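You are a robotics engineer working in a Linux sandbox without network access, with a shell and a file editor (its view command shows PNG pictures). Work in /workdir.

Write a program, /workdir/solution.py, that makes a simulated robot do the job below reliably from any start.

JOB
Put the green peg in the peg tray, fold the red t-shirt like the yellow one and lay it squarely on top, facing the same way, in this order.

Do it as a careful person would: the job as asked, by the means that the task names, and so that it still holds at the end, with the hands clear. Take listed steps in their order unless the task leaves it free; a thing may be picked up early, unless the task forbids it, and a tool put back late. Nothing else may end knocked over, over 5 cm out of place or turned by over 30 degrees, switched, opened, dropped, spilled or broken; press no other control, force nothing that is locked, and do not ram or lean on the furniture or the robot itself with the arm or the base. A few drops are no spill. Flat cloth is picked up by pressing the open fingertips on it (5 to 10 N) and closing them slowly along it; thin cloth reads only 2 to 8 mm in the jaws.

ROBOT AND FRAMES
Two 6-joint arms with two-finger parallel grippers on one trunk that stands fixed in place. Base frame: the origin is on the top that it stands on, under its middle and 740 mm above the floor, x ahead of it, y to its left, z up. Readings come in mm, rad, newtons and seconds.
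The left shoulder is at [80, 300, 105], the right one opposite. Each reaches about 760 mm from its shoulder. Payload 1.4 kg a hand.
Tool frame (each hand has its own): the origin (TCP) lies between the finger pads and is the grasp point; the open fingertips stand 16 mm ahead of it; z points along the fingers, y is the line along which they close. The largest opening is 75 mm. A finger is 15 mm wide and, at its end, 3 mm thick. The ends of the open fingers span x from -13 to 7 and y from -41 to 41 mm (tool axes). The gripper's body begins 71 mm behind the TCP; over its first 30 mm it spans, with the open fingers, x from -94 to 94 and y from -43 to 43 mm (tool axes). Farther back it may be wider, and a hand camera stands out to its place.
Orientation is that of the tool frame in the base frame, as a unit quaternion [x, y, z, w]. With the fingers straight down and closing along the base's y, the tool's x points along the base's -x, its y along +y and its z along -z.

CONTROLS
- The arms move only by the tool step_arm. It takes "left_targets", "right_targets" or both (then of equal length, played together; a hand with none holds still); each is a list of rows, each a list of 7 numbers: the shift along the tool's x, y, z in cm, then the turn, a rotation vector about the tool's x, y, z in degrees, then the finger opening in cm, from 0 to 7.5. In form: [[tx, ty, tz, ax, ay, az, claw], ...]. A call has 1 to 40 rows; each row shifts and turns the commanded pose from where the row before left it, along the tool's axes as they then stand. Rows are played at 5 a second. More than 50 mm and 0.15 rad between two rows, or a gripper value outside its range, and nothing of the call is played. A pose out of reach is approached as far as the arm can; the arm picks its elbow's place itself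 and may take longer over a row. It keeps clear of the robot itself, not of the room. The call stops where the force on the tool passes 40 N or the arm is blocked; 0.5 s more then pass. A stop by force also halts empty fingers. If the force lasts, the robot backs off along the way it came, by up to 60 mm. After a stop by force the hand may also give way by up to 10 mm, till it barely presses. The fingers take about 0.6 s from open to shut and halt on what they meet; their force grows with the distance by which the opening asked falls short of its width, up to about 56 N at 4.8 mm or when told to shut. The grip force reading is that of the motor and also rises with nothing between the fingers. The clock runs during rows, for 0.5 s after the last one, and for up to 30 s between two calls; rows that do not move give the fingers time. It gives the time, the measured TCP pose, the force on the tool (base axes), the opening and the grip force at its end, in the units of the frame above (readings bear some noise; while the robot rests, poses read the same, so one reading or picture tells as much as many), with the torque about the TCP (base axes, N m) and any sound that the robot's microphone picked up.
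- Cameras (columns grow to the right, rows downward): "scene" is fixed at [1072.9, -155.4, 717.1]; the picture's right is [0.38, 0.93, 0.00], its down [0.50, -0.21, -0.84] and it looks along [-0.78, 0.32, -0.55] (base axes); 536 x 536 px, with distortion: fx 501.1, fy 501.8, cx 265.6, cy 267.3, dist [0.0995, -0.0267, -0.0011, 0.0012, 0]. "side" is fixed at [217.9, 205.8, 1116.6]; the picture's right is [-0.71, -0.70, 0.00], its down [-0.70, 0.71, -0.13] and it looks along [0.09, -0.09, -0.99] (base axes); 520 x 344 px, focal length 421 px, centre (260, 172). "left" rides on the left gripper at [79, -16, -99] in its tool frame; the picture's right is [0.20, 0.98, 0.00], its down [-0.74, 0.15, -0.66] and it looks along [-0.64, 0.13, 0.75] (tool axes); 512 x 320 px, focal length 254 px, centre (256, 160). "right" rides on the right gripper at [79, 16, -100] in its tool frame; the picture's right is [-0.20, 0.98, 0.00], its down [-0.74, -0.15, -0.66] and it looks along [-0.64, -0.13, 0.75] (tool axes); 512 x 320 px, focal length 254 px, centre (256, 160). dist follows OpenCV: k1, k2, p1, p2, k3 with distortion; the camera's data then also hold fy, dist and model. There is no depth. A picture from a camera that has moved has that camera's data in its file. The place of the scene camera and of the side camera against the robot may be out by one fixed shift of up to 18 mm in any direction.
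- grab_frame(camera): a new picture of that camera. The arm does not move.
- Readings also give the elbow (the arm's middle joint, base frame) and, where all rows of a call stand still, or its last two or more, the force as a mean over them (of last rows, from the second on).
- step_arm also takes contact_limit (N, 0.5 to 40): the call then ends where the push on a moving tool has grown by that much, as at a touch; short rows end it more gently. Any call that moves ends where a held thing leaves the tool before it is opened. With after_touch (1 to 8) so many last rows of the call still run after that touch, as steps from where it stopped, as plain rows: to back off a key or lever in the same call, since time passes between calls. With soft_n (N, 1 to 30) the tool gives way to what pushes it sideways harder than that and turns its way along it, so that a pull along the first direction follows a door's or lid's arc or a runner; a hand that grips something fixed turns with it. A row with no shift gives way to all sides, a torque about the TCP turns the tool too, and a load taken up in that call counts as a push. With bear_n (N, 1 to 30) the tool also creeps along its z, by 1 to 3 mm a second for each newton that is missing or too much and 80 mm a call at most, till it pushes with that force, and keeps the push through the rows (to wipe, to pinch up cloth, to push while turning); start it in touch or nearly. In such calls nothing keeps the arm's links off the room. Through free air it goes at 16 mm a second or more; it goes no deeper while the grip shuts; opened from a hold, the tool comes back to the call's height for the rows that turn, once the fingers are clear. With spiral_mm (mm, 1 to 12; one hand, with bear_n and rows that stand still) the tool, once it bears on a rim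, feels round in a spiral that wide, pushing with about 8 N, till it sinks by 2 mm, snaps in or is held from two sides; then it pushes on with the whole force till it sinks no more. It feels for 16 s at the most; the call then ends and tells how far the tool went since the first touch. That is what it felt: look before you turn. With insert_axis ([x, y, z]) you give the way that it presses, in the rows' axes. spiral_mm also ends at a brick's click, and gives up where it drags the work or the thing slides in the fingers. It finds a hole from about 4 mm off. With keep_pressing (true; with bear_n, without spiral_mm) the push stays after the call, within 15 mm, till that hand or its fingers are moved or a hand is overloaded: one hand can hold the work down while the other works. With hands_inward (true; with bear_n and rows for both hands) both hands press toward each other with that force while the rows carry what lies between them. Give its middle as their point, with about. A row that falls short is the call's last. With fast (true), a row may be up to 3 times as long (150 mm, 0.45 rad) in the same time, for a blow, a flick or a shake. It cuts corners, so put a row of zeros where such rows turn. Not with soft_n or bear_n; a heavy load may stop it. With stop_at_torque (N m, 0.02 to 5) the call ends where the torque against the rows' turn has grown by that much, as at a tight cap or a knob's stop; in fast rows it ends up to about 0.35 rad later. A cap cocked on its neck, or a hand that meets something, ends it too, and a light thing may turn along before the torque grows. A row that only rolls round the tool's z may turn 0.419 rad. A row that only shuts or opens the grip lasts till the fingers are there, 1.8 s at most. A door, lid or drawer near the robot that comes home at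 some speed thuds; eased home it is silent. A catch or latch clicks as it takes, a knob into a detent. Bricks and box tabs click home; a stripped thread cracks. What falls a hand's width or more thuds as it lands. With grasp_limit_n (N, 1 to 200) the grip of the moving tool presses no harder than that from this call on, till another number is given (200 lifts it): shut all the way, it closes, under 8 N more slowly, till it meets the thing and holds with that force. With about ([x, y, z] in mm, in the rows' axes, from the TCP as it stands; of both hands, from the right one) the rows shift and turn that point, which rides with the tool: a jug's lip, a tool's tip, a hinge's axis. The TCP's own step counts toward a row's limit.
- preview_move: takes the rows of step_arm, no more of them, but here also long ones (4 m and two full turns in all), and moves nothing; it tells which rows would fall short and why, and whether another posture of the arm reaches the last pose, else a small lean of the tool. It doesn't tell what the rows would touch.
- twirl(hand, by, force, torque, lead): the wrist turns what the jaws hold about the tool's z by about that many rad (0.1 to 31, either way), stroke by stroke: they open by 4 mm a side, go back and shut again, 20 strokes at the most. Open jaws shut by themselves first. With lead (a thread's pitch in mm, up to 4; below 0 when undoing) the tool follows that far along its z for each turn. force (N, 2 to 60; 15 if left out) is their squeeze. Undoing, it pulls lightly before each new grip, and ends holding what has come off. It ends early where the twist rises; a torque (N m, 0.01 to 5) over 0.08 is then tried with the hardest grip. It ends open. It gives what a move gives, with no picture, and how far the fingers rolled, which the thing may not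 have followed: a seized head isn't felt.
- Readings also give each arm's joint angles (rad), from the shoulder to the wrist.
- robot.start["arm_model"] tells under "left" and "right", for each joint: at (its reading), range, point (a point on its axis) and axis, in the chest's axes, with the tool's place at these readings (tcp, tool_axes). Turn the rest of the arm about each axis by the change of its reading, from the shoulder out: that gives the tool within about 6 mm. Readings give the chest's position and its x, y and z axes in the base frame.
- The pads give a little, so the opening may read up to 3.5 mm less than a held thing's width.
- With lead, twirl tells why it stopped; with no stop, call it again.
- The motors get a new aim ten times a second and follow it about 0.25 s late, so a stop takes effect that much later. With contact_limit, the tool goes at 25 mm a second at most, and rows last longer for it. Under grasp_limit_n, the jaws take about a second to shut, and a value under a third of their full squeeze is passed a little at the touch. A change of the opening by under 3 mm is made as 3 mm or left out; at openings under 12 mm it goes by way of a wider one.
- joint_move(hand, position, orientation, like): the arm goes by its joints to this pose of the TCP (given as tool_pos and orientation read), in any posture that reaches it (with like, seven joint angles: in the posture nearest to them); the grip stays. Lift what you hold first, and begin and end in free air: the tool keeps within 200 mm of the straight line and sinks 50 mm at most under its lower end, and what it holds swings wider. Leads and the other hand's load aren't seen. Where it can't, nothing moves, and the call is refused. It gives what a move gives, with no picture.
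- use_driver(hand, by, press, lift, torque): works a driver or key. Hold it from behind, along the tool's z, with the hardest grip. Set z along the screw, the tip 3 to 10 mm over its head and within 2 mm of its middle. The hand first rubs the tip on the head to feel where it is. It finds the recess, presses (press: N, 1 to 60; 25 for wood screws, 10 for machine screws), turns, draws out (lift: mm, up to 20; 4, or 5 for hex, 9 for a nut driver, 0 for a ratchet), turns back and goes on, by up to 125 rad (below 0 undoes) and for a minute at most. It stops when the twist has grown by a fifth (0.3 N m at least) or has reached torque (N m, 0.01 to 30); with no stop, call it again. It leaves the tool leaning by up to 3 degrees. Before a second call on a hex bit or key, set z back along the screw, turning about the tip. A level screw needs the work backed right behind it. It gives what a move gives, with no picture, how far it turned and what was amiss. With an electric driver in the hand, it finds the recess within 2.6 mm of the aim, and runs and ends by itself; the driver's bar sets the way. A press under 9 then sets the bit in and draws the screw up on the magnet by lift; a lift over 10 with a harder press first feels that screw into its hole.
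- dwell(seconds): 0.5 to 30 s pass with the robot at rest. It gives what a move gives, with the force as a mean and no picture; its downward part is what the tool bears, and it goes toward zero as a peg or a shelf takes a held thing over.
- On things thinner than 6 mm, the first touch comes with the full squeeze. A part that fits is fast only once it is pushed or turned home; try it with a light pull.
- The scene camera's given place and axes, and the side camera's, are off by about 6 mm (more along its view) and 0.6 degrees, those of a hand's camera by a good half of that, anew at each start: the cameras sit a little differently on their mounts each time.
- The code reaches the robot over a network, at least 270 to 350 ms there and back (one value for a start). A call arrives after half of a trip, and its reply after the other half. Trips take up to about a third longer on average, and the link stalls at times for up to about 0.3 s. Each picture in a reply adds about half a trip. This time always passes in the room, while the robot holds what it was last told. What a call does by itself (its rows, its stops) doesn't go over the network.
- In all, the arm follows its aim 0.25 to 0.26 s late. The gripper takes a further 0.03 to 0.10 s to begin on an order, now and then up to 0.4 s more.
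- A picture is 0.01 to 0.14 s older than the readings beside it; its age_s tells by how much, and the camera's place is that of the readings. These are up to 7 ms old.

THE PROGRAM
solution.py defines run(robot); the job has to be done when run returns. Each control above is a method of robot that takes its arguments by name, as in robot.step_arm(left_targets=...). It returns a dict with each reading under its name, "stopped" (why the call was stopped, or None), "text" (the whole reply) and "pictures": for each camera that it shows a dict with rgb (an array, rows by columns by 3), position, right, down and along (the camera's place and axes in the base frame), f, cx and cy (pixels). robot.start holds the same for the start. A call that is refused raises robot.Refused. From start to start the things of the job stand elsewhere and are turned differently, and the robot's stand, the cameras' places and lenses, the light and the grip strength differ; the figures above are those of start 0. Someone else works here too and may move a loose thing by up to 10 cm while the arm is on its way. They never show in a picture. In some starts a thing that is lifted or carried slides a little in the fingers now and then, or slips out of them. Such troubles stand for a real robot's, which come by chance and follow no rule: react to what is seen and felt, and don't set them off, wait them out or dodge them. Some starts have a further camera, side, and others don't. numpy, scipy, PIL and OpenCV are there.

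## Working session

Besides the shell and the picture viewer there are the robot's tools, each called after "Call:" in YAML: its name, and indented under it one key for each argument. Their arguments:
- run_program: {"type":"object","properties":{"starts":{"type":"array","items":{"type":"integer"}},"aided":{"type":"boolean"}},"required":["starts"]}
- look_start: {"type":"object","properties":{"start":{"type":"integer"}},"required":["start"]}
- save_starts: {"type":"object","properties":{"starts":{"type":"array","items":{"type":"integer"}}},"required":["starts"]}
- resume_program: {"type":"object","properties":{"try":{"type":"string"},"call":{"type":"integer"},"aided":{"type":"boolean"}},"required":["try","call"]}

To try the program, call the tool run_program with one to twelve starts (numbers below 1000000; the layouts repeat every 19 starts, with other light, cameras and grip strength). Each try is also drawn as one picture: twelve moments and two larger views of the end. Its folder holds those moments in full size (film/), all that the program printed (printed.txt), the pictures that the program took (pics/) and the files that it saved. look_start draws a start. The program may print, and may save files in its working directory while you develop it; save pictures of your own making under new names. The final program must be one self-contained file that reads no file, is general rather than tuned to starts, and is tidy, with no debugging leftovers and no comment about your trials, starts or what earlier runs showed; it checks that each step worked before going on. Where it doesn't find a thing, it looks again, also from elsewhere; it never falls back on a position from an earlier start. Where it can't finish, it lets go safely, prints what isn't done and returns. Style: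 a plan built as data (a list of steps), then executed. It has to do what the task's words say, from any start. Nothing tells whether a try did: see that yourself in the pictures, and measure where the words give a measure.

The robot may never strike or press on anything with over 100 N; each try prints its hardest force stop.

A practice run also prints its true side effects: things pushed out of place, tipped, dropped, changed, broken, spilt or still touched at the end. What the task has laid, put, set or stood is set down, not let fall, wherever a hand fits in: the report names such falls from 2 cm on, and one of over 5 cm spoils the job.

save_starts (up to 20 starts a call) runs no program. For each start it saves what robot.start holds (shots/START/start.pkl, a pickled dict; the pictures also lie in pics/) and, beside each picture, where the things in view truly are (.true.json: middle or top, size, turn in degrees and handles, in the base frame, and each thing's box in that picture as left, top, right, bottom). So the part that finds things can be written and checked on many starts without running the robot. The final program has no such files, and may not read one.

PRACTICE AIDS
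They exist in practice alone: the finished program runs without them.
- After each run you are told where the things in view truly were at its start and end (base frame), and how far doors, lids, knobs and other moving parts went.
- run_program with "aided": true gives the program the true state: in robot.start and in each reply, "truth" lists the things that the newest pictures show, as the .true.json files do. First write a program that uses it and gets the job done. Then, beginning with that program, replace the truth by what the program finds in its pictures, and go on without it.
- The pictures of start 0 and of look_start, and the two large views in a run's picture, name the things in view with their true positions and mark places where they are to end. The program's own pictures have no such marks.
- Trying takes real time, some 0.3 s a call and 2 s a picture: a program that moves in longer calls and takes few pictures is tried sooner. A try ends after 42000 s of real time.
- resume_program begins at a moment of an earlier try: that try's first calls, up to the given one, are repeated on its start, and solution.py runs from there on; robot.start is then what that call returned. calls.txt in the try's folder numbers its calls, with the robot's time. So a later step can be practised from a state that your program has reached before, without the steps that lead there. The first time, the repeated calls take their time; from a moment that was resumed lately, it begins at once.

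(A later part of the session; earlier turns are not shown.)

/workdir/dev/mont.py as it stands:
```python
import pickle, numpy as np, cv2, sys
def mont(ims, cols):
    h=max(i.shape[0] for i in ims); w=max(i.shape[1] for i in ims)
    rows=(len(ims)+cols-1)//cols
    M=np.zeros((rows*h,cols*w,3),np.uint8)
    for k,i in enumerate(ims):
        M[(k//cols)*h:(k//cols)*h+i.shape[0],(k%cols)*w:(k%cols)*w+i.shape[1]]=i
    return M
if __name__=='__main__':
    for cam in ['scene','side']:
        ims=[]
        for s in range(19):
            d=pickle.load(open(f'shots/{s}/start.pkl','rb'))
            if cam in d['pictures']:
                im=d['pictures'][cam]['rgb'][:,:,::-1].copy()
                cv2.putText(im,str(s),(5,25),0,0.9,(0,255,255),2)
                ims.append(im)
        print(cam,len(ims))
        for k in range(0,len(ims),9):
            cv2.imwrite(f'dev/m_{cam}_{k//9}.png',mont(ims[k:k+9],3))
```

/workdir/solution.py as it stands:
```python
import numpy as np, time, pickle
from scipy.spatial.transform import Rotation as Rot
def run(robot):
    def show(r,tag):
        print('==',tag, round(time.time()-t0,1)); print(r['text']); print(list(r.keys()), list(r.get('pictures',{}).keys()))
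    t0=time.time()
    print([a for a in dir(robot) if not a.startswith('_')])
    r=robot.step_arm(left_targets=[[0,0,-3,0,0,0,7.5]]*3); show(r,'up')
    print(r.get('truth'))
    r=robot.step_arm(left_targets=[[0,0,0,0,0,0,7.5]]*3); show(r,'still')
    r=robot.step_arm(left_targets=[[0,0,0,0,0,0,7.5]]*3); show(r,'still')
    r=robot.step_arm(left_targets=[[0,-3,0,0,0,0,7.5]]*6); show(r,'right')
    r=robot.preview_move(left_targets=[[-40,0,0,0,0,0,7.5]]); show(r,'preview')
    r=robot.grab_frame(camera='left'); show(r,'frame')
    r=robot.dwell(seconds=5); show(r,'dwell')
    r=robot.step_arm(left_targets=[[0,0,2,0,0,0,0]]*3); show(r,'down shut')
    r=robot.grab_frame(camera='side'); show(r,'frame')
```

```bash
cd /workdir; ls -R runs | head -60; cat runs/002_start0/calls.txt; grep -v "^right_\|^chest\|^\['stopped" runs/002_start0/printed.txt | cut -c1-1500
```

```text
runs:
002_start0

runs/002_start0:
calls.txt
film
film.png
pics
printed.txt
solution.py

runs/002_start0/film:
00_0s.png
01_0s.png
02_5s.png
03_5s.png
04_5s.png
05_5s.png
06_12s.png
07_12s.png
08_12s.png
09_12s.png
10_14s.png
11_14s.png

runs/002_start0/pics:
000_left.json
000_left.png
000_right.json
000_right.png
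000_scene.json
000_scene.png
000_side.json
000_side.png
007_left.json
007_left.png
011_side.json
011_side.png
1 1.1 s step_arm
2 2.5 s step_arm
3 4.0 s step_arm
4 5.4 s step_arm
5 5.7 s preview_move
6 6.0 s grab_frame
7 12.0 s dwell
8 13.4 s step_arm
9 13.7 s grab_frame
['Refused', 'start']
== up 2.4
clock: 1.1
left_tool_pos: [398.2, 293.2, 152.0]
left_orientation: [-0.003, 1.0, -0.009, 0.005]
left_wrist_force: [-5.7, 0.5, -2.8]
left_ft_torque: [0.01, -0.08, 0.0]
left_opening: 75.1
left_finger_force: 0.0
left_joint angles: [0.009, 0.438, 0.0, 1.178, 1.515, 1.553, 0.016]
left_elbow: [192.1, 298.9, 344.0]
left hand out of reach, approached as far as the arm can: row 2 (row 2: joint 4 at its end (1 is at the shoulder); short by 21.0 mm and 0.0 rad)
left joints allow a turn about the tool's z of: [2.094, -2.094]
[{'name': 'green peg', 'centre': [252.0, -82.0, 8.0], 'size': [102.0, 18.0, 16.0], 'yaw': 65.0, 'tilt': 0, 'foot_top_z': [0.0, 16.0]}, {'name': 'peg tray', 'top': [421.0, 533.0, 5.0], 'size': [140.0, 75.0], 'yaw': 42.0}, {'name': 'red t-shirt', 'centre': [318.0, 105.0, 26.0], 'corners': [[410.0, 146.0, 31.0], [272.0, 231.0, 7.0], [238.0, 23.0, 8.0], [401.0, 22.0, 5.0]], 'top_z': 73.0, 'own_corners': [[306.0, 119.0, 1.0], [310.0, 52.0, 1.0], [313.0, 10.0, 5.0], [293.0, 200.0, 1.0]], 'lies_open': 0.24, 'neck': [266.0, 2.0, 1.0]}, {'name': 'folded yellow t-shirt', 'centre': [606.0, 292.0, 31.0], 'size': [189.0, 229.0, 21.0], 'yaw': 46.0, 'tilt': 0, 'foot_top_z': [21.0, 42.0]}, {'name': 'folded blue t-shirt', 'centre': [605.0, 289.0, 10.0], 'size': [189.0, 229.0, 21.0], 'yaw': 43.0, 'tilt': 0, 'foot_top_z': [-2.0, 22.0]}, {'name': 'peg tray', 'centre': [421.0, 533.0, 15.0], 'size': [150.0, 85.0, 30.0], 'yaw': 42.0, 'tilt': 0, 'foot_top_z': [0.0, 30.0]}, {'name': 'blue peg',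 'centre': [410.0, 552.0, 13.0], 'size': [102.0, 18.0, 16.0], 'yaw': 45.0, 'tilt': 0, 'foot_top_z': [5.0, 21.0]}]
== still 5.9
clock: 2.5
left_tool_pos: [396.4, 293.2, 152.2]
left_orientation: [-0.002, 1.0, -0.009, 0.002]
left_wrist_force: [-4.9, 0.5, -3.0]
left_mean force: [-4.56, -0.11, -2.36]
left_ft_torque: [-0.04, -0.05, 0.02]
left_opening: 75.1
left_finger_force: 0.1
left_joint angles: [0.01, 0.438, 0.0, 1.178, 1.522, 1.553, 0.016]
left_elbow: [192.1, 298.9, 344.0]
left joints allow a turn about the tool's z of: [2.094, -2.094]
== still 8.8
clock: 4.0
left_tool_pos: [396.4, 293.2, 152.3]
left_orientation: [-0.002, 1.0, -0.009, 0.002]
left_wrist_force: [-4.2, -0.8, -1.6]
left_mean force: [-4.44, -0.21, -2.51]
left_ft_torque: [-0.01, -0.01, 0.03]
left_opening: 75.1
left_finger_force: 0.0
left_joint angles: [0.01, 0.44, 0.0, 1.178, 1.522, 1.553, 0.016]
left_elbow: [192.1, 298.9, 344.0]
left joints allow a turn about the tool's z of: [2.094, -2.094]
== right 12.4
clock: 5.4
left_tool_pos: [394.1, 224.9, 153.0]
left_orientation: [0.007, 1.0, -0.01, 0.004]
left_wrist_force: [-3.3, 0.7, -1.9]
left_ft_torque: [0.02, -0.02, -0.05]
left_opening: 75.1
left_finger_force: 0.0
left_joint angles: [0.19, 0.454, 0.0, 1.152, 1.524, 1.552, 0.176]
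left_elbow: [192.9, 274.1, 342.0]
left hand out of reach, approached as far as the arm can: row 3 (row 3: joint 4 at its end (1 is at the shoulder); short by 20.0 mm and 0.0 rad)
left joints allow a turn about the tool's z of: [2.269, -1.92]
== preview 14.3
left hand would fall short: row 1 (row 1: joint 4 at its end (1 is at the shoulder); short by 396.0 mm and 0.0 rad; no clear posture reaches the last pose from here)
== frame 16.0
taken
== dwell 29.0
clock: 12.0
left_tool_pos: [394.4, 224.4, 153.0]
left_orientation: [0.003, 1.0, -0.01, 0.004]
left_wrist_force: [-3.3, 0.8, -0.8]
left_mean force: [-3.6, 0.94, -1.62]
left_ft_torque: [0.01, 0.0, -0.04]
left_opening: 75.1
left_finger_force: 0.1
left_joint angles: [0.19, 0.456, 0.0, 1.15, 1.524, 1.552, 0.183]
left_elbow: [194.2, 273.9, 342.1]
== down shut 33.1
clock: 13.4
left_tool_pos: [393.4, 224.2, 96.1]
left_orientation: [0.003, 1.0, -0.009, -0.008]
left_wrist_force: [2.7, -0.2, 1.6]
left_ft_torque: [-0.02, 0.05, -0.02]
left_opening: 0.0
left_finger_force: 40.4
left_joint angles: [0.192, 0.454, 0.0, 1.384, 1.316, 1.552, 0.183]
left_elbow: [192.9, 273.9, 342.0]
left joints allow a turn about the tool's z of: [2.269, -1.92]
== frame 34.6
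taken
```

View /workdir/runs/002_start0/film.png

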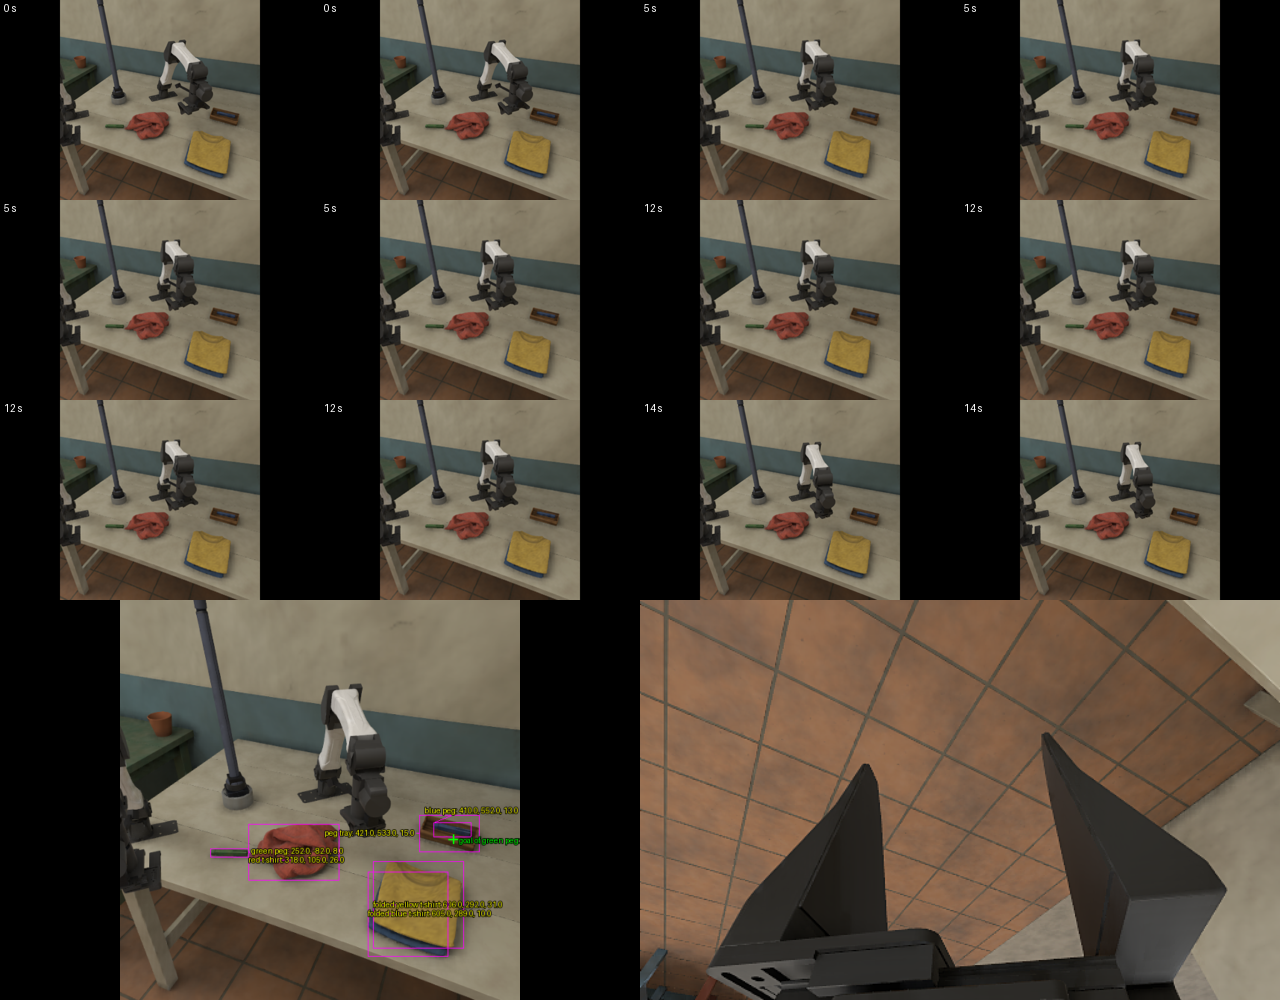

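```bash
cd /workdir
cat > dev/kin.py <<'E'
import math
import numpy as np
from scipy.spatial.transform import Rotation as Rot

HANDS = ("left", "right")
AXIS = {"left": np.array([60.0, 300.0]), "right": np.array([60.0, -300.0])}
SHOULDER_OUT, SHOULDER_Z = 20.0, 105.0
UPPER, FORE, FORE_BEND, WRIST, HAND, CRANK = 264.0, 252.2, 0.2402, 74.0, 166.3, 44.0
LOW = np.array([-2.5, -1.53, 0.30, -1.535, -1.535, -2.059])
HIGH = np.array([2.5, 2.05, 3.05, 1.535, 1.535, 2.059])
UP = np.array([0.0, 0.0, 1.0])


def unit(v):
    v = np.asarray(v, float)
    return v / max(np.linalg.norm(v), 1e-9)


def forward(hand, q, links=False):
    """Tool pose for the joints (pan, shoulder, elbow, pitch, yaw, roll)."""
    out = np.array([math.cos(q[0]), math.sin(q[0]), 0.0])
    side = np.cross(UP, out)
    ray = lambda a: math.sin(a) * out + math.cos(a) * UP
    shoulder = np.append(AXIS[hand], SHOULDER_Z) + SHOULDER_OUT * out
    elbow = shoulder + UPPER * ray(q[1])
    wrist = elbow + FORE * ray(q[1] + q[2] - FORE_BEND)
    pitch = q[1] + q[2] + q[3]
    knuckle = wrist + WRIST * ray(pitch)
    z = math.cos(q[4]) * ray(pitch) + math.sin(q[4]) * side
    x0 = ray(pitch + math.pi / 2)
    x = math.cos(q[5]) * x0 + math.sin(q[5]) * np.cross(z, x0)
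    p, R = knuckle + HAND * z + CRANK * x, np.column_stack([x, np.cross(z, x), z])
    return (p, R, [shoulder, elbow, wrist, knuckle]) if links else (p, R)


def inverse(hand, p, R):
    """Joints for a tool pose, or None where the links can't span it."""
    x, z = R[:, 0], R[:, 2]
    knuckle = p - HAND * z - CRANK * x
    d = knuckle[:2] - AXIS[hand]
    pan = math.atan2(d[1], d[0])
    out = np.array([math.cos(pan), math.sin(pan), 0.0])
    side = np.array([-out[1], out[0], 0.0])
    yaw = math.asin(max(-1.0, min(1.0, z @ side)))
    pitch = math.atan2(z @ out, z[2])
    if pitch < -0.5:
        pitch += 2 * math.pi
    r = math.hypot(*d) - SHOULDER_OUT - WRIST * math.sin(pitch)
    h = knuckle[2] - SHOULDER_Z - WRIST * math.cos(pitch)
    c = (r * r + h * h - UPPER ** 2 - FORE ** 2) / (2 * UPPER * FORE)
    if abs(c) > 1:
        return None
    bend = math.acos(c)
    lift = math.atan2(r, h) - math.atan2(FORE * math.sin(bend), UPPER + FORE * c)
    x0 = math.cos(pitch) * out - math.sin(pitch) * UP
    roll = math.atan2(x @ np.cross(z, x0), x @ x0)
    return np.array([pan, lift, bend + FORE_BEND, pitch - lift - bend - FORE_BEND, yaw, roll])
E
python3 - <<'E'
import sys; sys.path.insert(0,'dev')
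from kin import *
import pickle
np.set_printoptions(precision=3,suppress=True)
for s in [0,1,5]:
    d=pickle.load(open(f'shots/{s}/start.pkl','rb'))
    for h in HANDS:
        p=np.array(d[h+'_tool_pos']);R=Rot.from_quat(d[h+'_orientation']).as_matrix()
        q=inverse(h,p,R); print(h,q,d[h+'_joint angles'],forward(h,q)[0]-p)
print(inverse('left',np.array([394.4, 224.4, 153.0]),Rot.from_quat([0.003, 1.0, -0.01, 0.004]).as_matrix()), [0.19, 0.456, 0.0, 1.15, 1.524, 1.552, 0.183])
E
cat > dev/ortho.py <<'E'
import pickle,numpy as np,cv2,sys
sys.path.insert(0,'/workdir/dev')
from mont import mont
def project(c,P):
    d=P-np.array(c['position']); z=d@np.array(c['along']); z=np.where(z>1,z,np.nan); x=d@np.array(c['right'])/z; y=d@np.array(c['down'])/z
    if 'dist' in c:
        k1,k2,p1,p2,k3=c['dist']; r2=x*x+y*y; g=1+k1*r2+k2*r2**2+k3*r2**3
        x,y=x*g+2*p1*x*y+p2*(r2+2*x*x), y*g+p1*(r2+2*y*y)+2*p2*x*y
        x=np.where(r2<1.5,x,np.nan)
    return np.stack([c['cx']+c['f']*x,c['cy']+c.get('fy',c['f'])*y],-1)
def ortho(c,z=0,res=2,x0=-150,x1=900,y0=-450,y1=750):
    # image: up = +x, left = +y
    X,Y=np.meshgrid(np.arange(x1,x0,-res),np.arange(y1,y0,-res),indexing='ij')
    uv=np.nan_to_num(project(c,np.stack([X,Y,np.full(X.shape,z)],-1).astype(float)),nan=-9).astype(np.float32)
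    im=cv2.remap(c['rgb'],uv[...,0]-0.5,uv[...,1]-0.5,cv2.INTER_LINEAR)[:,:,::-1].copy()
    for x in range(-100,x1,100):
        for y in range(-400,y1,100): cv2.circle(im,(int((y1-y)/res),int((x1-x)/res)),2 if x and y else 3,(255,255,0),-1)
    return im
if __name__=='__main__':
    ims=[]
    for s in [0,17,7,5]:
        d=pickle.load(open(f'shots/{s}/start.pkl','rb'))
        ims.append(ortho(d['pictures']['side']))
    cv2.imwrite('dev/o.png',mont(ims,2))
E
python3 dev/ortho.py
```

```text
left [-0.009  0.438  1.34   1.373 -0.018 -0.015] [0.009, 0.438, 0.0, 1.34, 1.374, 1.553, 0.016] [0. 0. 0.]
right [ 0.009  0.452  1.286  1.421  0.014 -0.001] [0.01, 0.452, 0.0, 1.286, 1.421, 1.557, -0.002] [ 0. -0.  0.]
left [-0.012  0.438  1.332  1.379 -0.012 -0.02 ] [0.01, 0.438, 0.0, 1.333, 1.379, 1.559, 0.019] [0. 0. 0.]
right [0.009 0.446 1.289 1.42  0.012 0.015] [0.009, 0.447, 0.0, 1.288, 1.421, 1.559, 0.016] [ 0.  0. -0.]
left [-0.012  0.438  1.333  1.379 -0.014 -0.016] [0.012, 0.438, 0.0, 1.332, 1.379, 1.557, 0.016] [ 0.  0. -0.]
right [0.009 0.449 1.284 1.422 0.012 0.015] [0.009, 0.449, 0.0, 1.285, 1.422, 1.559, 0.014] [ 0.  0. -0.]
[-0.19   0.456  1.149  1.525 -0.018 -0.184] [0.19, 0.456, 0.0, 1.15, 1.524, 1.552, 0.183]
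```

View /workdir/dev/o.png

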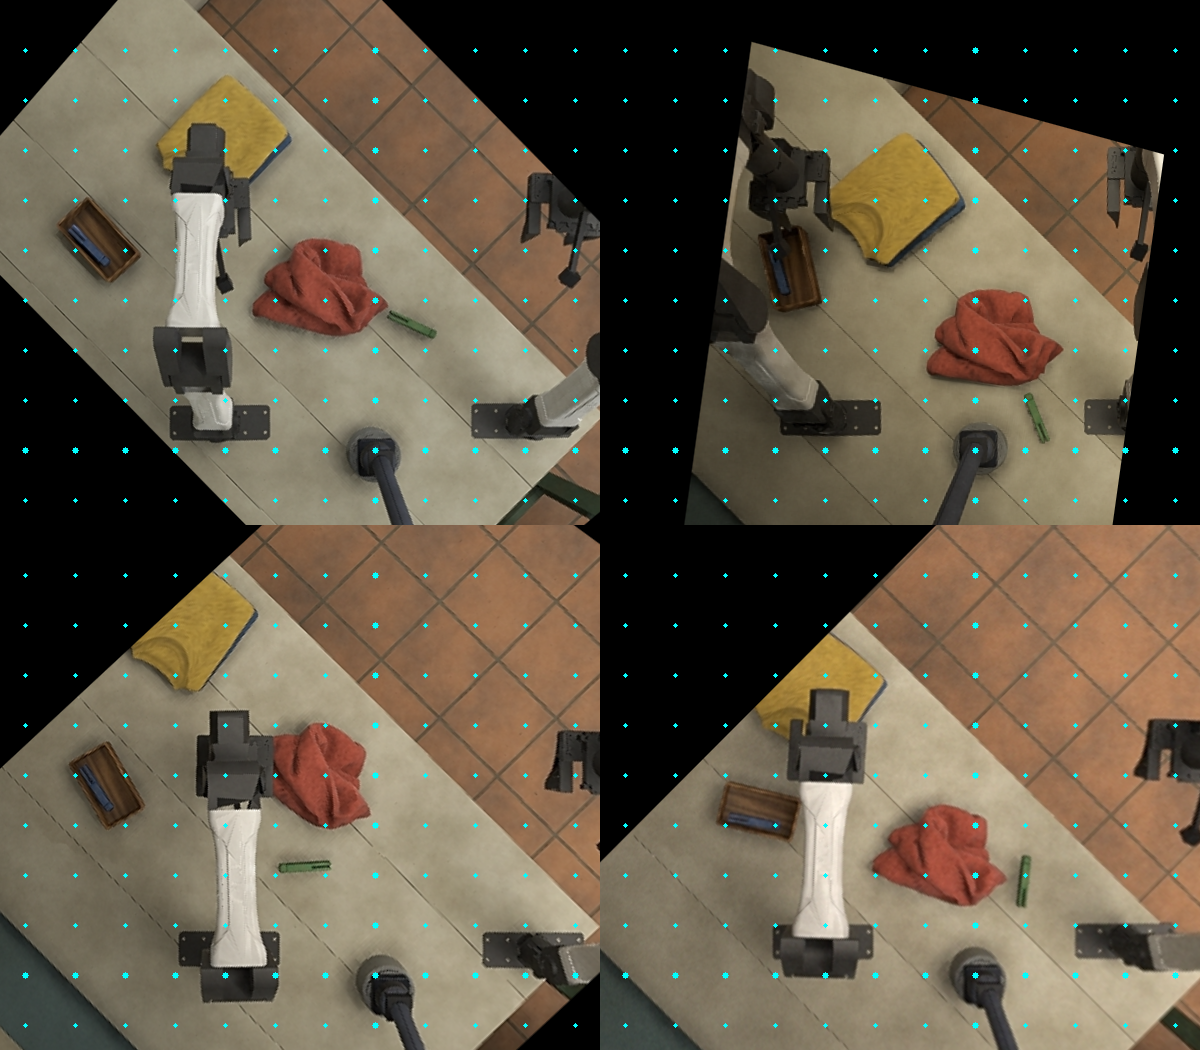

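```bash
cd /workdir; cat > dev/mot0.py <<'E'
import time, pickle
np.set_printoptions(precision=1, suppress=True, linewidth=160)

def margin(hand, p, R):
    q = inverse(hand, p, R)
    return -9.0 if q is None else float(min((q - LOW).min(), (HIGH - q).min()))

def frame(close, tilt):
    """fingers close along azimuth `close`; tilt>0 leans the fingers toward -x0"""
    y = np.array([math.cos(close), math.sin(close), 0.0])
    x0 = np.cross(y, -UP)
    z = -UP * math.cos(tilt) - x0 * math.sin(tilt)
    return np.column_stack([np.cross(y, z), y, z])

def radial(hand, p):
    d = p[:2] - AXIS[hand]
    return math.atan2(d[1], d[0])

def best_frame(hand, pts, close, lo=-30, hi=38, want=0.0):
    best = None
    for c in (close, close + math.pi):
        for t in range(lo, hi + 1, 2):
            R = frame(c, math.radians(t))
            m = min(margin(hand, p, R) for p in pts)
            s = 10 * min(m, 0.15) + 0.2 * min(m, 0.6) - 0.01 * abs(t - want)
            if best is None or s > best[0]:
                best = (s, R, m, t)
    return best[1:]

def natural(hand, p, twist=0.0, want=0.0):
    """pointing along the arm's plane, as steep as the joints allow"""
    best = None
    for t in range(-20, 125, 2):
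        R = frame(radial(hand, p) + math.pi / 2, math.radians(t)) @ Rot.from_rotvec([0, 0, twist]).as_matrix()
        s = 10 * min(margin(hand, p, R), 0.15) - 0.01 * abs(t - want)
        if best is None or s > best[0]:
            best = (s, R)
    return best[1]

class Bot:
    def __init__(s, robot):
        s.robot = robot; s.r = robot.start; s.t0 = time.time()
        s.cmd = {h: s.meas(h) for h in HANDS}
        s.claw = {h: s.r[h + "_opening"] for h in HANDS}
        s.n = 0; s.log = []
    def meas(s, h):
        return np.array(s.r[h + "_tool_pos"], float), Rot.from_quat(s.r[h + "_orientation"]).as_matrix()
    def shirt(s):
        for t in s.r.get('truth', []):
            if t['name'] == 'red t-shirt': return t
    def play(s, paths, tag='', **kw):
        n = max(len(v) for v in paths.values())
        paths = {h: v + [v[-1]] * (n - len(v)) for h, v in paths.items()}
        for k in range(0, n, 40):
            args = {}
            m0 = {h: s.meas(h) for h in paths}; c0 = dict(s.cmd)
            for h, path in paths.items():
                p, R = s.cmd[h]; rows = []
                for p1, R1, c in path[k:k + 40]:
                    rows.append([*(R.T @ (p1 - p) / 10), *np.degrees(Rot.from_matrix(R.T @ R1).as_rotvec()), min(7.5, max(0, c / 10))])
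                    p, R = p1, R1; s.claw[h] = c
                args[h + "_targets"] = np.array(rows).tolist(); s.cmd[h] = (p, R)
            s.r = s.robot.step_arm(**args, **kw)
            extra = [l for l in s.r['text'].split('\n') if not l.startswith(('left_', 'right_', 'chest', 'clock', 'left joints', 'right joints'))]
            print(f"[{s.r['clock']:.1f}s real {time.time()-s.t0:.0f}] {tag} rows {len(rows)} stopped={s.r['stopped']}", extra)
            for h in paths:
                p, R = s.meas(h)
                print('    ', h, 'at', p, 'err', p - s.cmd[h][0], np.degrees(Rot.from_matrix(R @ s.cmd[h][1].T).as_rotvec()), 'open', s.r[h + '_opening'], 'F', s.r[h + '_wrist_force'], s.r[h+'_finger_force'])
            if s.r['stopped'] or any('out of reach' in e for e in extra):
                for h in paths: s.cmd[h] = s.meas(h)
                return False
            if 'bear_n' in kw:
                for h in paths: s.cmd[h] = s.meas(h)
        return True
    def line(s, h, p1, R1, claw=None, n=None, step=45.0, start=None):
        p, R = start or s.cmd[h]
        rv = Rot.from_matrix(R.T @ R1).as_rotvec()
        n = n or max(1, math.ceil(np.linalg.norm(p1 - p) / step), math.ceil(np.linalg.norm(rv) / 0.14))
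        c = s.claw[h] if claw is None else claw
        return [(p + (p1 - p) * k / n, R @ Rot.from_rotvec(rv * k / n).as_matrix(), c) for k in range(1, n + 1)]
    def jline(s, h, p1, R1, claw=None, start=None):
        q0 = inverse(h, *(start or s.cmd[h])); q1 = inverse(h, p1, R1)
        c = s.claw[h] if claw is None else claw
        for n in range(1, 200):
            P = [forward(h, q0 + (q1 - q0) * k / n) for k in range(n + 1)]
            if all(np.linalg.norm(a[0] - b[0]) < 48 and Rot.from_matrix(a[1].T @ b[1]).magnitude() < 0.145 for a, b in zip(P, P[1:])):
                return [(p, R, c) for p, R in P[1:]]
    def resample(s, tracks, step=45.0, turn=0.14):
        """tracks: hand -> list of (p,R) key poses, equal length; both move in step"""
        out = {h: [] for h in tracks}; cur = dict(s.cmd)
        for k in range(len(next(iter(tracks.values())))):
            n = 1
            for h, t in tracks.items():
                n = max(n, math.ceil(np.linalg.norm(t[k][0] - cur[h][0]) / step), math.ceil(Rot.from_matrix(cur[h][1].T @ t[k][1]).magnitude() / turn))
            for h, t in tracks.items():
                out[h] += s.line(h, t[k][0], t[k][1], n=n, start=cur[h]); cur[h] = t[k][:2]
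        return out
    def snap(s, *cams):
        out = {}
        for c in cams:
            r = s.robot.grab_frame(camera=c); out[c] = r['pictures'][c]
            if 'truth' in r: s.r = dict(s.r, truth=r['truth'])
        t = s.shirt()
        if t: print('   truth', t['own_corners'], 'neck', t['neck'], 'open', t['lies_open'], 'top', t['top_z'])
        return out
    def pinch(s, hands, bear=7):
        s.play({h: [(*s.cmd[h], s.claw[h])] * 3 for h in hands}, 'bear', bear_n=bear)
        s.play({h: [(*s.cmd[h], s.claw[h] * (1 - k / 6)) for k in range(0, 7)] + [(*s.cmd[h], 0)] for h in hands}, 'shut', bear_n=bear)
E
cat > dev/e1.py <<'E'
def run(robot):
    b = Bot(robot)
    t = b.shirt(); oc = np.array(t['own_corners']); c = np.array(t['centre'])
    tips = {'right': oc[2], 'left': oc[3]}
    goal = {}
    for h in HANDS:
        p = tips[h].copy(); d = unit((c - p) * [1, 1, 0]); p = p + 5 * d; p[2] = 20
        R, m, tl = best_frame(h, [p, p + 90 * UP], math.atan2(d[1], d[0]) + math.pi / 2)
        print(h, p, m, tl); goal[h] = (p, R)
    b.play({h: b.jline(h, goal[h][0] + 90 * UP, goal[h][1], 50) for h in HANDS}, 'over')
    b.snap('left', 'right', 'side')
    b.play({h: b.line(h, *goal[h]) for h in HANDS}, 'down')
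    b.snap('left', 'right')
    b.pinch(HANDS)
    b.snap('left', 'right')
    mid = np.array([330., 50, 0]); e = np.array([0, 1., 0]); sg = {'left': 1, 'right': -1}
    tr = {h: [] for h in HANDS}
    for z, w in [(100, 100), (200, 110), (300, 130), (400, 150), (480, 170)]:
        for h in HANDS:
            p = mid + sg[h] * w * e + z * UP
            tr[h].append((p, natural(h, p)))
    b.play(b.resample(tr), 'lift')
    b.snap('scene', 'side')
    for w in [200, 230]:
        tr = {}
        for h in HANDS:
            p = mid + sg[h] * w * e + 480 * UP
            tr[h] = [(p, natural(h, p))]
        b.play(b.resample(tr, 15), 'spread')
        b.snap('scene')
E
cat dev/kin.py dev/mot0.py dev/e1.py > solution.py
```

```text
(no output)
```

Call:
run_program:
  starts: [0,3,5,10]
  aided: true

```text
start 0: the program ran to its end; ended at 23 s after 18 calls; force stops 0; side effects: none; picture: runs/003_start0/film.png
truly, at the start (base frame, mm): green peg middle [252.0, -82.0, 8.0], turned 65.0 degrees; peg tray top [421.0, 533.0, 5.0], turned 42.0 degrees; red t-shirt middle [318.0, 105.0, 26.0], its own corners (two of the hem, then the upper outer ends) [[306.0, 119.0, 1.0], [310.0, 52.0, 1.0], [313.0, 10.0, 5.0], [293.0, 200.0, 1.0]], the middle of its top edge [266.0, 2.0, 1.0], 24% lying open; folded yellow t-shirt middle [606.0, 292.0, 31.0], turned 46.0 degrees; folded blue t-shirt middle [605.0, 289.0, 10.0], turned 43.0 degrees; peg tray middle [421.0, 533.0, 15.0], turned 42.0 degrees; blue peg middle [410.0, 552.0, 13.0], turned 45.0 degrees
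truly, at the end (base frame, mm): green peg middle [252.0, -82.0, 8.0], turned 65.0 degrees; peg tray top [421.0, 533.0, 5.0], turned 42.0 degrees; red t-shirt middle [318.0, 105.0, 26.0], its own corners (two of the hem, then the upper outer ends) [[306.0, 119.0, 1.0], [310.0, 52.0, 1.0], [313.0, 10.0, 5.0], [293.0, 200.0, 1.0]], the middle of its top edge [266.0, 2.0, 1.0], 24% lying open
l 18] down rows 3 stopped=None ['right hand out of reach, approached as far as the arm can: row 1 (row 1: the arm would meet the other arm; short by 29.0 mm and 0.052 rad)']
     left at [292.6 195.9  71.4] err [-1.7  0.7 51.4] [-0.4  0.4  0.2] open 50.0 F [1.0, 0.0, 1.9] 0.1
     right at [338.1 -23.1 113.4] err [ 24.8 -38.1  93.4] [ -0.6  -0.1 -10.9] open 50.0 F [0.2, -1.8, 1.2] 0.2
   truth [[306.0, 119.0, 1.0], [310.0, 52.0, 1.0], [313.0, 10.0, 5.0], [293.0, 200.0, 1.0]] neck [266.0, 2.0, 1.0] open 0.24 top 73.0
[7.6s real 28] bear rows 3 stopped=None []
     left at [296.4 194.2  63.4] err [ 3.8 -1.7 -8. ] [-0.5 -1.4 -0.6] open 50.0 F [0.5, 0.5, 2.7] 0.1
     right at [340.1 -20.5 106. ] err [ 2.   2.6 -7.4] [ 0.5 -0.4 -0. ] open 50.0 F [0.2, 1.3, 2.1] 0.1
[10.6s real 101] shut rows 8 stopped=None []
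     left at [297.7 193.8  50.1] err [  1.3  -0.4 -13.3] [ 0.1 -0.1  0. ] open 0.0 F [0.3, 0.6, 2.2] 43.1
     right at [341.5 -19.2  93.2] err [  1.4   1.3 -12.8] [-0.1  0.1  0.3] open 0.0 F [-0.9, 0.7, 1.6] 42.4
   truth [[306.0, 119.0, 1.0], [310.0, 52.0, 1.0], [313.0, 10.0, 5.0], [293.0, 200.0, 1.0]] neck [266.0, 2.0, 1.0] open 0.24 top 72.0
[12.6s real 142] lift rows 18 stopped=None ['left hand out of reach, approached as far as the arm can: row 1 (row 1: the arm would meet the other arm; short by 7.0 mm and 0.07 rad)']
     left at [296.3 193.4  47.8] err [ -33.7  -26.6 -432.2] [ 51.3  50.6 -49.6] open 0.0 F [-2.4, 1.9, -0.1] 42.7
     right at [339.4 -19.9  91.1] err [   9.4  100.1 -388.9] [-52.7  39.1  35.1] open 0.0 F [-0.7, -0.8, 1.1] 42.4
   truth [[306.0, 119.0, 1.0], [310.0, 52.0, 1.0], [313.0, 10.0, 5.0], [293.0, 200.0, 1.0]] neck [266.0, 2.0, 1.0] open 0.24 top 71.0
[20.4s real 190] spread rows 30 stopped=None []
     left at [331.4 241.9 481.7] err [ 1.4 -8.1  1.7] [ 1.1 -1.3 -0.6] open 0.0 F [-1.2, 0.8, -6.0] 42.5
     right at [ 329.9 -140.8  478. ] err [-0.1  9.2 -2. ] [-0.9 -0.4 -0. ] open 0.0 F [-1.6, -0.4, -6.3] 42.9
   truth [[306.0, 119.0, 1.0], [310.0, 52.0, 1.0], [313.0, 10.0, 5.0], [293.0, 200.0, 1.0]] neck [266.0, 2.0, 1.0] open 0.24 top 73.0
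[22.0s real 197] spread rows 2 stopped=None []
     left at [334.2 270.9 479.1] err [ 4.2 -9.1 -0.9] [ 0.8 -0.4 -0.2] open 0.0 F [1.3, -1.0, 2.8] 42.3
     right at [ 333.8 -169.2  478.8] err [ 3.8 10.8 -1.2] [-0.7 -0.2 -0.2] open 0.0 F [1.2, 2.0, 5.3] 42.8
   truth [[306.0, 119.0, 1.0], [310.0, 52.0, 1.0], [313.0, 10.0, 5.0], [293.0, 200.0, 1.0]] neck [266.0, 2.0, 1.0] open 0.24 top 73.0

start 3: the program ran to its end; ended at 29 s after 18 calls; force stops 0; side effects: none; picture: runs/003_start3/film.png
truly, at the start (base frame, mm): green peg middle [315.0, -24.0, 8.0], turned 12.0 degrees; peg tray top [390.0, 568.0, 5.0], turned 9.0 degrees; red t-shirt middle [294.0, 173.0, 26.0], its own corners (two of the hem, then the upper outer ends) [[281.0, 187.0, 1.0], [284.0, 121.0, 1.0], [287.0, 78.0, 5.0], [270.0, 269.0, 1.0]], the middle of its top edge [241.0, 71.0, 1.0], 24% lying open; peg tray middle [390.0, 568.0, 15.0], turned 9.0 degrees; folded yellow t-shirt middle [660.0, 421.0, 31.0], turned 41.0 degrees; folded blue t-shirt middle [661.0, 420.0, 10.0], turned 39.0 degrees; blue peg middle [391.0, 590.0, 13.0], turned 12.0 degrees
truly, at the end (base frame, mm): green peg middle [315.0, -24.0, 8.0], turned 12.0 degrees; peg tray top [390.0, 568.0, 5.0], turned 9.0 degrees; red t-shirt middle [303.0, 163.0, 23.0], its own corners (two of the hem, then the upper outer ends) [[287.0, 179.0, 1.0], [292.0, 111.0, 1.0], [294.0, 68.0, 5.0], [272.0, 273.0, 1.0]], the middle of its top edge [245.0, 59.0, 2.0], 25% lying open
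6] err [-7.1  2.4 50.6] [-0.   1.5  0.3] open 49.9 F [-0.1, 0.4, 1.5] 0.1
     right at [296.4  66.6 117.1] err [  9.  -16.4  97.1] [-0.4 -0.  -3.8] open 49.9 F [-1.9, -3.4, 0.7] 0.0
   truth [[281.0, 187.0, 1.0], [284.0, 121.0, 1.0], [287.0, 78.0, 5.0], [270.0, 269.0, 1.0]] neck [241.0, 71.0, 1.0] open 0.24 top 73.0
[8.2s real 39] bear rows 3 stopped=None []
     left at [273.  264.7  62.2] err [ 8.9 -1.8 -8.4] [-0.7 -2.4 -0.3] open 49.9 F [-0.5, -1.3, 2.0] 0.0
     right at [298.7  70.8 113. ] err [ 2.3  4.2 -4.1] [ 0.8 -0.5 -0.1] open 49.9 F [1.0, 0.8, 3.1] 0.1
[15.7s real 206] shut rows 8 stopped=None ['the left forearm leant on something, up to 8 N']
     left at [274.1 266.4  18.9] err [  1.1   1.7 -43.3] [0.2 0.  0.2] open 0.0 F [0.4, -0.5, 10.6] 11.1
     right at [309.2  94.5  51. ] err [ 10.5  23.7 -62. ] [ 2.7 -1.7  0.3] open 0.0 F [0.0, -0.5, 3.4] 42.0
   truth [[281.0, 187.0, 1.0], [284.0, 121.0, 1.0], [287.0, 79.0, 6.0], [266.0, 278.0, 0.0]] neck [240.0, 73.0, 2.0] open 0.25 top 65.0
[19.1s real 285] lift rows 18 stopped=stopped in row 7 (right hand): the arm was blocked; the commanded pose is now the measured one ['the left forearm leant on something, up to 13 N', 'stops so far: 1', 'stopped in row 7 (right hand): the arm was blocked; the commanded pose is now the measured one']
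     left at [322.7 173.2  74.6] err [  -7.3  -46.8 -405.4] [ 32.9  62.8 -19.1] open 0.0 F [2.6, -3.7, 0.8] 10.3
     right at [328.9 -27.6  73.6] err [  -1.1   92.4 -406.4] [-46.   52.3  14.6] open 0.0 F [0.8, 0.5, 0.4] 41.5
   truth [[287.0, 179.0, 1.0], [292.0, 111.0, 1.0], [294.0, 68.0, 5.0], [272.0, 273.0, 1.0]] neck [245.0, 59.0, 2.0] open 0.25 top 66.0
[26.8s real 342] spread rows 29 stopped=None ['stops so far: 1']
     left at [330.9 253.5 478.3] err [ 0.9  3.5 -1.7] [ 0.8 -0.4 -1.5] open 0.0 F [-1.1, -2.2, -4.6] 10.4
     right at [ 331.7 -154.   477.9] err [ 1.7 -4.  -2.1] [ 0.6 -1.9  1.5] open 0.0 F [-1.8, 0.3, -5.4] 42.1
   truth [[287.0, 179.0, 1.0], [292.0, 111.0, 1.0], [294.0, 68.0, 5.0], [272.0, 273.0, 1.0]] neck [245.0, 59.0, 2.0] open 0.25 top 66.0
[28.6s real 348] spread rows 2 stopped=None ['stops so far: 1']
     left at [333.  282.7 482.3] err [3.  2.7 2.3] [ 0.6 -0.7 -1.5] open 0.0 F [-0.7, -2.1, -6.8] 10.5
     right at [ 334.6 -179.5  481.5] err [4.6 0.5 1.5] [ 0.9 -2.6  2.1] open 0.0 F [0.6, 1.0, 2.4] 41.6
   truth [[287.0, 179.0, 1.0], [292.0, 111.0, 1.0], [294.0, 68.0, 5.0], [272.0, 273.0, 1.0]] neck [245.0, 59.0, 2.0] open 0.25 top 66.0

start 5: the program ran to its end; ended at 24 s after 18 calls; force stops 0; side effects: none; picture: runs/003_start5/film.png
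truly, at the start (base frame, mm): green peg middle [181.0, -95.0, 8.0], turned 174.0 degrees; peg tray top [321.0, 423.0, 5.0], turned 76.0 degrees; red t-shirt middle [230.0, 71.0, 26.0], its own corners (two of the hem, then the upper outer ends) [[219.0, 87.0, 1.0], [213.0, 20.0, 1.0], [210.0, -22.0, 5.0], [219.0, 169.0, 1.0]], the middle of its top edge [163.0, -23.0, 1.0], 24% lying open; folded yellow t-shirt middle [541.0, 309.0, 31.0], turned 52.0 degrees; folded blue t-shirt middle [536.0, 304.0, 10.0], turned 50.0 degrees; peg tray middle [321.0, 423.0, 15.0], turned 76.0 degrees; blue peg middle [301.0, 433.0, 13.0], turned 79.0 degrees
truly, at the end (base frame, mm): green peg middle [181.0, -95.0, 8.0], turned 174.0 degrees; peg tray top [321.0, 423.0, 5.0], turned 76.0 degrees; red t-shirt middle [230.0, 71.0, 26.0], its own corners (two of the hem, then the upper outer ends) [[219.0, 87.0, 1.0], [213.0, 20.0, 1.0], [210.0, -22.0, 5.0], [219.0, 169.0, 1.0]], the middle of its top edge [163.0, -23.0, 1.0], 24% lying open
m; short by 24.0 mm and 0.087 rad)', 'right hand out of reach, approached as far as the arm can: row 1 (row 1: the arm would meet the other arm; short by 8.0 mm and 0.017 rad)']
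     left at [267.5 176.7 116.6] err [47.9 12.7 96.6] [ 0.4  1.5 22.8] open 50.0 F [3.3, -1.0, 2.2] 0.1
     right at [230.3 -31.8  88.9] err [ 19.2 -14.7  68.9] [-1.1  1.2 -6.4] open 50.0 F [2.8, 2.5, 1.4] 0.2
   truth [[219.0, 87.0, 1.0], [213.0, 20.0, 1.0], [210.0, -22.0, 5.0], [219.0, 169.0, 1.0]] neck [163.0, -23.0, 1.0] open 0.24 top 73.0
[8.0s real 26] bear rows 3 stopped=None []
     left at [268.8 175.7 108.5] err [ 1.3 -1.  -8.1] [-0.3 -0.3 -0.1] open 50.0 F [3.1, -0.9, 2.2] 0.0
     right at [232.3 -28.5  81. ] err [ 2.   3.3 -7.9] [ 1.  -0.6  0.2] open 50.0 F [2.1, 3.3, 1.8] 0.0
[10.7s real 33] shut rows 8 stopped=None []
     left at [267.9 175.7  97.2] err [ -0.9   0.  -11.3] [-0.1 -0.1 -0.1] open 0.0 F [4.0, -2.1, 0.6] 43.5
     right at [232.4 -28.2  72.1] err [ 0.1  0.3 -8.9] [ 0.2 -0.3 -0. ] open 0.0 F [1.8, 3.4, 1.6] 43.2
   truth [[219.0, 87.0, 1.0], [213.0, 20.0, 1.0], [210.0, -22.0, 5.0], [219.0, 169.0, 1.0]] neck [163.0, -23.0, 1.0] open 0.24 top 73.0
[13.1s real 43] lift rows 16 stopped=None ['right hand out of reach, approached as far as the arm can: row 1 (row 1: the arm would meet the other arm; short by 13.0 mm and 0.07 rad)']
     left at [277.8 169.9  95.6] err [ -52.2  -50.1 -384.4] [ 41.5  58.4 -34.3] open 0.0 F [-4.0, 1.4, -1.8] 43.4
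     right at [242.5 -34.   71.8] err [ -87.5   86.  -408.2] [-55.4  44.5  31.3] open 0.0 F [-2.9, -4.7, -1.9] 43.5
   truth [[219.0, 87.0, 1.0], [213.0, 20.0, 1.0], [210.0, -22.0, 5.0], [219.0, 169.0, 1.0]] neck [163.0, -23.0, 1.0] open 0.24 top 73.0
[20.9s real 67] spread rows 29 stopped=None []
     left at [326.  245.8 482.2] err [-4.  -4.2  2.2] [ 0.7 -1.2 -0. ] open 0.0 F [-2.1, -1.6, -5.7] 43.7
     right at [ 327.2 -149.5  485.5] err [-2.8  0.5  5.5] [-0.3 -2.  -0.4] open 0.0 F [0.0, 0.7, -0.9] 43.4
   truth [[219.0, 87.0, 1.0], [213.0, 20.0, 1.0], [210.0, -22.0, 5.0], [219.0, 169.0, 1.0]] neck [163.0, -23.0, 1.0] open 0.24 top 73.0
[22.9s real 73] spread rows 2 stopped=None []
     left at [331. 277. 484.] err [ 1. -3.  4.] [ 0.3 -1.4  0.7] open 0.0 F [-0.6, -1.7, -2.0] 43.5
     right at [ 331.8 -176.8  484.9] err [1.8 3.2 4.9] [-0.3 -1.7 -0.5] open 0.0 F [0.1, 1.1, 0.7] 43.2
   truth [[219.0, 87.0, 1.0], [213.0, 20.0, 1.0], [210.0, -22.0, 5.0], [219.0, 169.0, 1.0]] neck [163.0, -23.0, 1.0] open 0.24 top 73.0

start 10: the program ran to its end; ended at 24 s after 18 calls; force stops 0; side effects: none; picture: runs/003_start10/film.png
truly, at the start (base frame, mm): green peg middle [196.0, -209.0, 8.0], turned 64.0 degrees; peg tray top [485.0, 513.0, 5.0], turned 62.0 degrees; red t-shirt middle [347.0, 131.0, 26.0], its own corners (two of the hem, then the upper outer ends) [[336.0, 147.0, 1.0], [332.0, 80.0, 1.0], [330.0, 38.0, 5.0], [334.0, 229.0, 1.0]], the middle of its top edge [283.0, 36.0, 1.0], 24% lying open; folded yellow t-shirt middle [562.0, 252.0, 31.0], turned 49.0 degrees; folded blue t-shirt middle [558.0, 249.0, 10.0], turned 47.0 degrees; peg tray middle [485.0, 513.0, 15.0], turned 62.0 degrees; blue peg middle [468.0, 528.0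, 13.0], turned 65.0 degrees
truly, at the end (base frame, mm): green peg middle [196.0, -209.0, 8.0], turned 64.0 degrees; peg tray top [485.0, 513.0, 5.0], turned 62.0 degrees; red t-shirt middle [347.0, 131.0, 26.0], its own corners (two of the hem, then the upper outer ends) [[336.0, 147.0, 1.0], [332.0, 80.0, 1.0], [330.0, 38.0, 5.0], [334.0, 229.0, 1.0]], the middle of its top edge [283.0, 36.0, 1.0], 24% lying open
3.0
[5.6s real 17] down rows 3 stopped=None ['left hand out of reach, approached as far as the arm can: row 1 (row 1: the arm would meet the other arm; short by 41.0 mm and 0.052 rad)']
     left at [337.3 227.1 104. ] err [ 2.6  3.1 84. ] [-0.3  1.2  5.8] open 50.1 F [4.4, -1.2, 1.9] 0.0
     right at [333.8  33.6  84.4] err [ 2.9 -9.3 64.4] [-0.8  0.2 -1.7] open 50.1 F [2.1, 1.5, 2.1] 0.0
   truth [[336.0, 147.0, 1.0], [332.0, 80.0, 1.0], [330.0, 38.0, 5.0], [334.0, 229.0, 1.0]] neck [283.0, 36.0, 1.0] open 0.24 top 73.0
[8.3s real 26] bear rows 3 stopped=None []
     left at [336.8 227.5  95. ] err [-0.5  0.4 -9. ] [-0.  -0.  -0.3] open 50.1 F [5.1, -2.2, 1.8] 0.0
     right at [336.6  38.1  77.9] err [ 2.8  4.5 -6.5] [ 0.8 -0.6  0. ] open 50.1 F [0.7, 1.5, 1.8] 0.2
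[11.0s real 34] shut rows 8 stopped=None []
     left at [337.5 227.1  88.2] err [ 0.7 -0.4 -6.8] [-0.1 -0.3 -0.1] open 0.0 F [4.1, -1.0, 1.8] 43.1
     right at [337.2  39.4  70.3] err [ 0.6  1.3 -7.6] [ 0.2 -0.3  0.1] open 0.0 F [2.3, 2.1, 2.1] 43.2
   truth [[336.0, 147.0, 1.0], [332.0, 80.0, 1.0], [330.0, 38.0, 5.0], [334.0, 229.0, 1.0]] neck [283.0, 36.0, 1.0] open 0.24 top 73.0
[13.3s real 44] lift rows 18 stopped=None ['left hand out of reach, approached as far as the arm can: row 1 (row 1: the arm would meet the other arm; short by 8.0 mm and 0.087 rad)']
     left at [335.5 224.4  86.8] err [   5.5    4.4 -393.2] [ 51.9  50.8 -52.5] open 0.0 F [0.9, 0.6, -0.3] 43.2
     right at [336.1  35.9  69.4] err [   6.1  155.9 -410.6] [-49.9  35.8  37.3] open 0.0 F [1.0, 3.2, 1.0] 43.1
   truth [[336.0, 147.0, 1.0], [332.0, 80.0, 1.0], [330.0, 38.0, 5.0], [334.0, 229.0, 1.0]] neck [283.0, 36.0, 1.0] open 0.24 top 73.0
[21.5s real 72] spread rows 31 stopped=None []
     left at [324.5 243.5 483. ] err [-5.5 -6.5  3. ] [ 1.2 -2.  -0.5] open 0.0 F [0.5, 2.0, -5.3] 42.8
     right at [ 329.3 -145.5  489. ] err [-0.7  4.5  9. ] [-0.5 -0.8 -0.7] open 0.0 F [-1.6, -0.4, -4.9] 42.6
   truth [[336.0, 147.0, 1.0], [332.0, 80.0, 1.0], [330.0, 38.0, 5.0], [334.0, 229.0, 1.0]] neck [283.0, 36.0, 1.0] open 0.24 top 73.0
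[23.3s real 79] spread rows 2 stopped=None []
     left at [327.5 271.3 482.6] err [-2.5 -8.7  2.6] [ 1.3 -1.2  0.1] open 0.0 F [-1.2, -1.2, -5.7] 43.7
     right at [ 334.7 -172.4  482. ] err [4.7 7.6 2. ] [-1.6  1.1 -0.9] open 0.0 F [-1.0, 1.6, -3.3] 43.3
   truth [[336.0, 147.0, 1.0], [332.0, 80.0, 1.0], [330.0, 38.0, 5.0], [334.0, 229.0, 1.0]] neck [283.0, 36.0, 1.0] open 0.24 top 73.0
```

```bash
cd /workdir; ls runs/003_start10/pics; python3 - <<'E'
import cv2,sys,glob
sys.path.insert(0,'dev')
from mont import mont
ims=[]
for s in [10,0]:
    fs=sorted(glob.glob(f'runs/003_start{s}/pics/*_left.png'))[2:3]+sorted(glob.glob(f'runs/003_start{s}/pics/*_right.png'))[2:3]
    ims+=[cv2.resize(cv2.imread(f),None,fx=1.3,fy=1.3,interpolation=cv2.INTER_CUBIC) for f in fs]
for s,(x,y) in [(4,(40,250)),(17,(70,300))]:
    im=cv2.imread(f'shots/{s}/pics/000_scene.png')[y:y+150,x:x+220]
    ims.append(cv2.resize(im,None,fx=2.75,fy=2.75,interpolation=cv2.INTER_CUBIC))
cv2.imwrite('dev/o.png',mont(ims,2))
E
```

```text
000_left.json
000_left.png
000_right.json
000_right.png
000_scene.json
000_scene.png
000_side.json
000_side.png
002_left.json
002_left.png
003_right.json
003_right.png
004_side.json
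004_side.png
007_left.json
007_left.png
008_right.json
008_right.png
012_left.json
012_left.png
013_right.json
013_right.png
015_scene.json
015_scene.png
016_side.json
016_side.png
019_scene.json
019_scene.png
021_scene.json
021_scene.png
```

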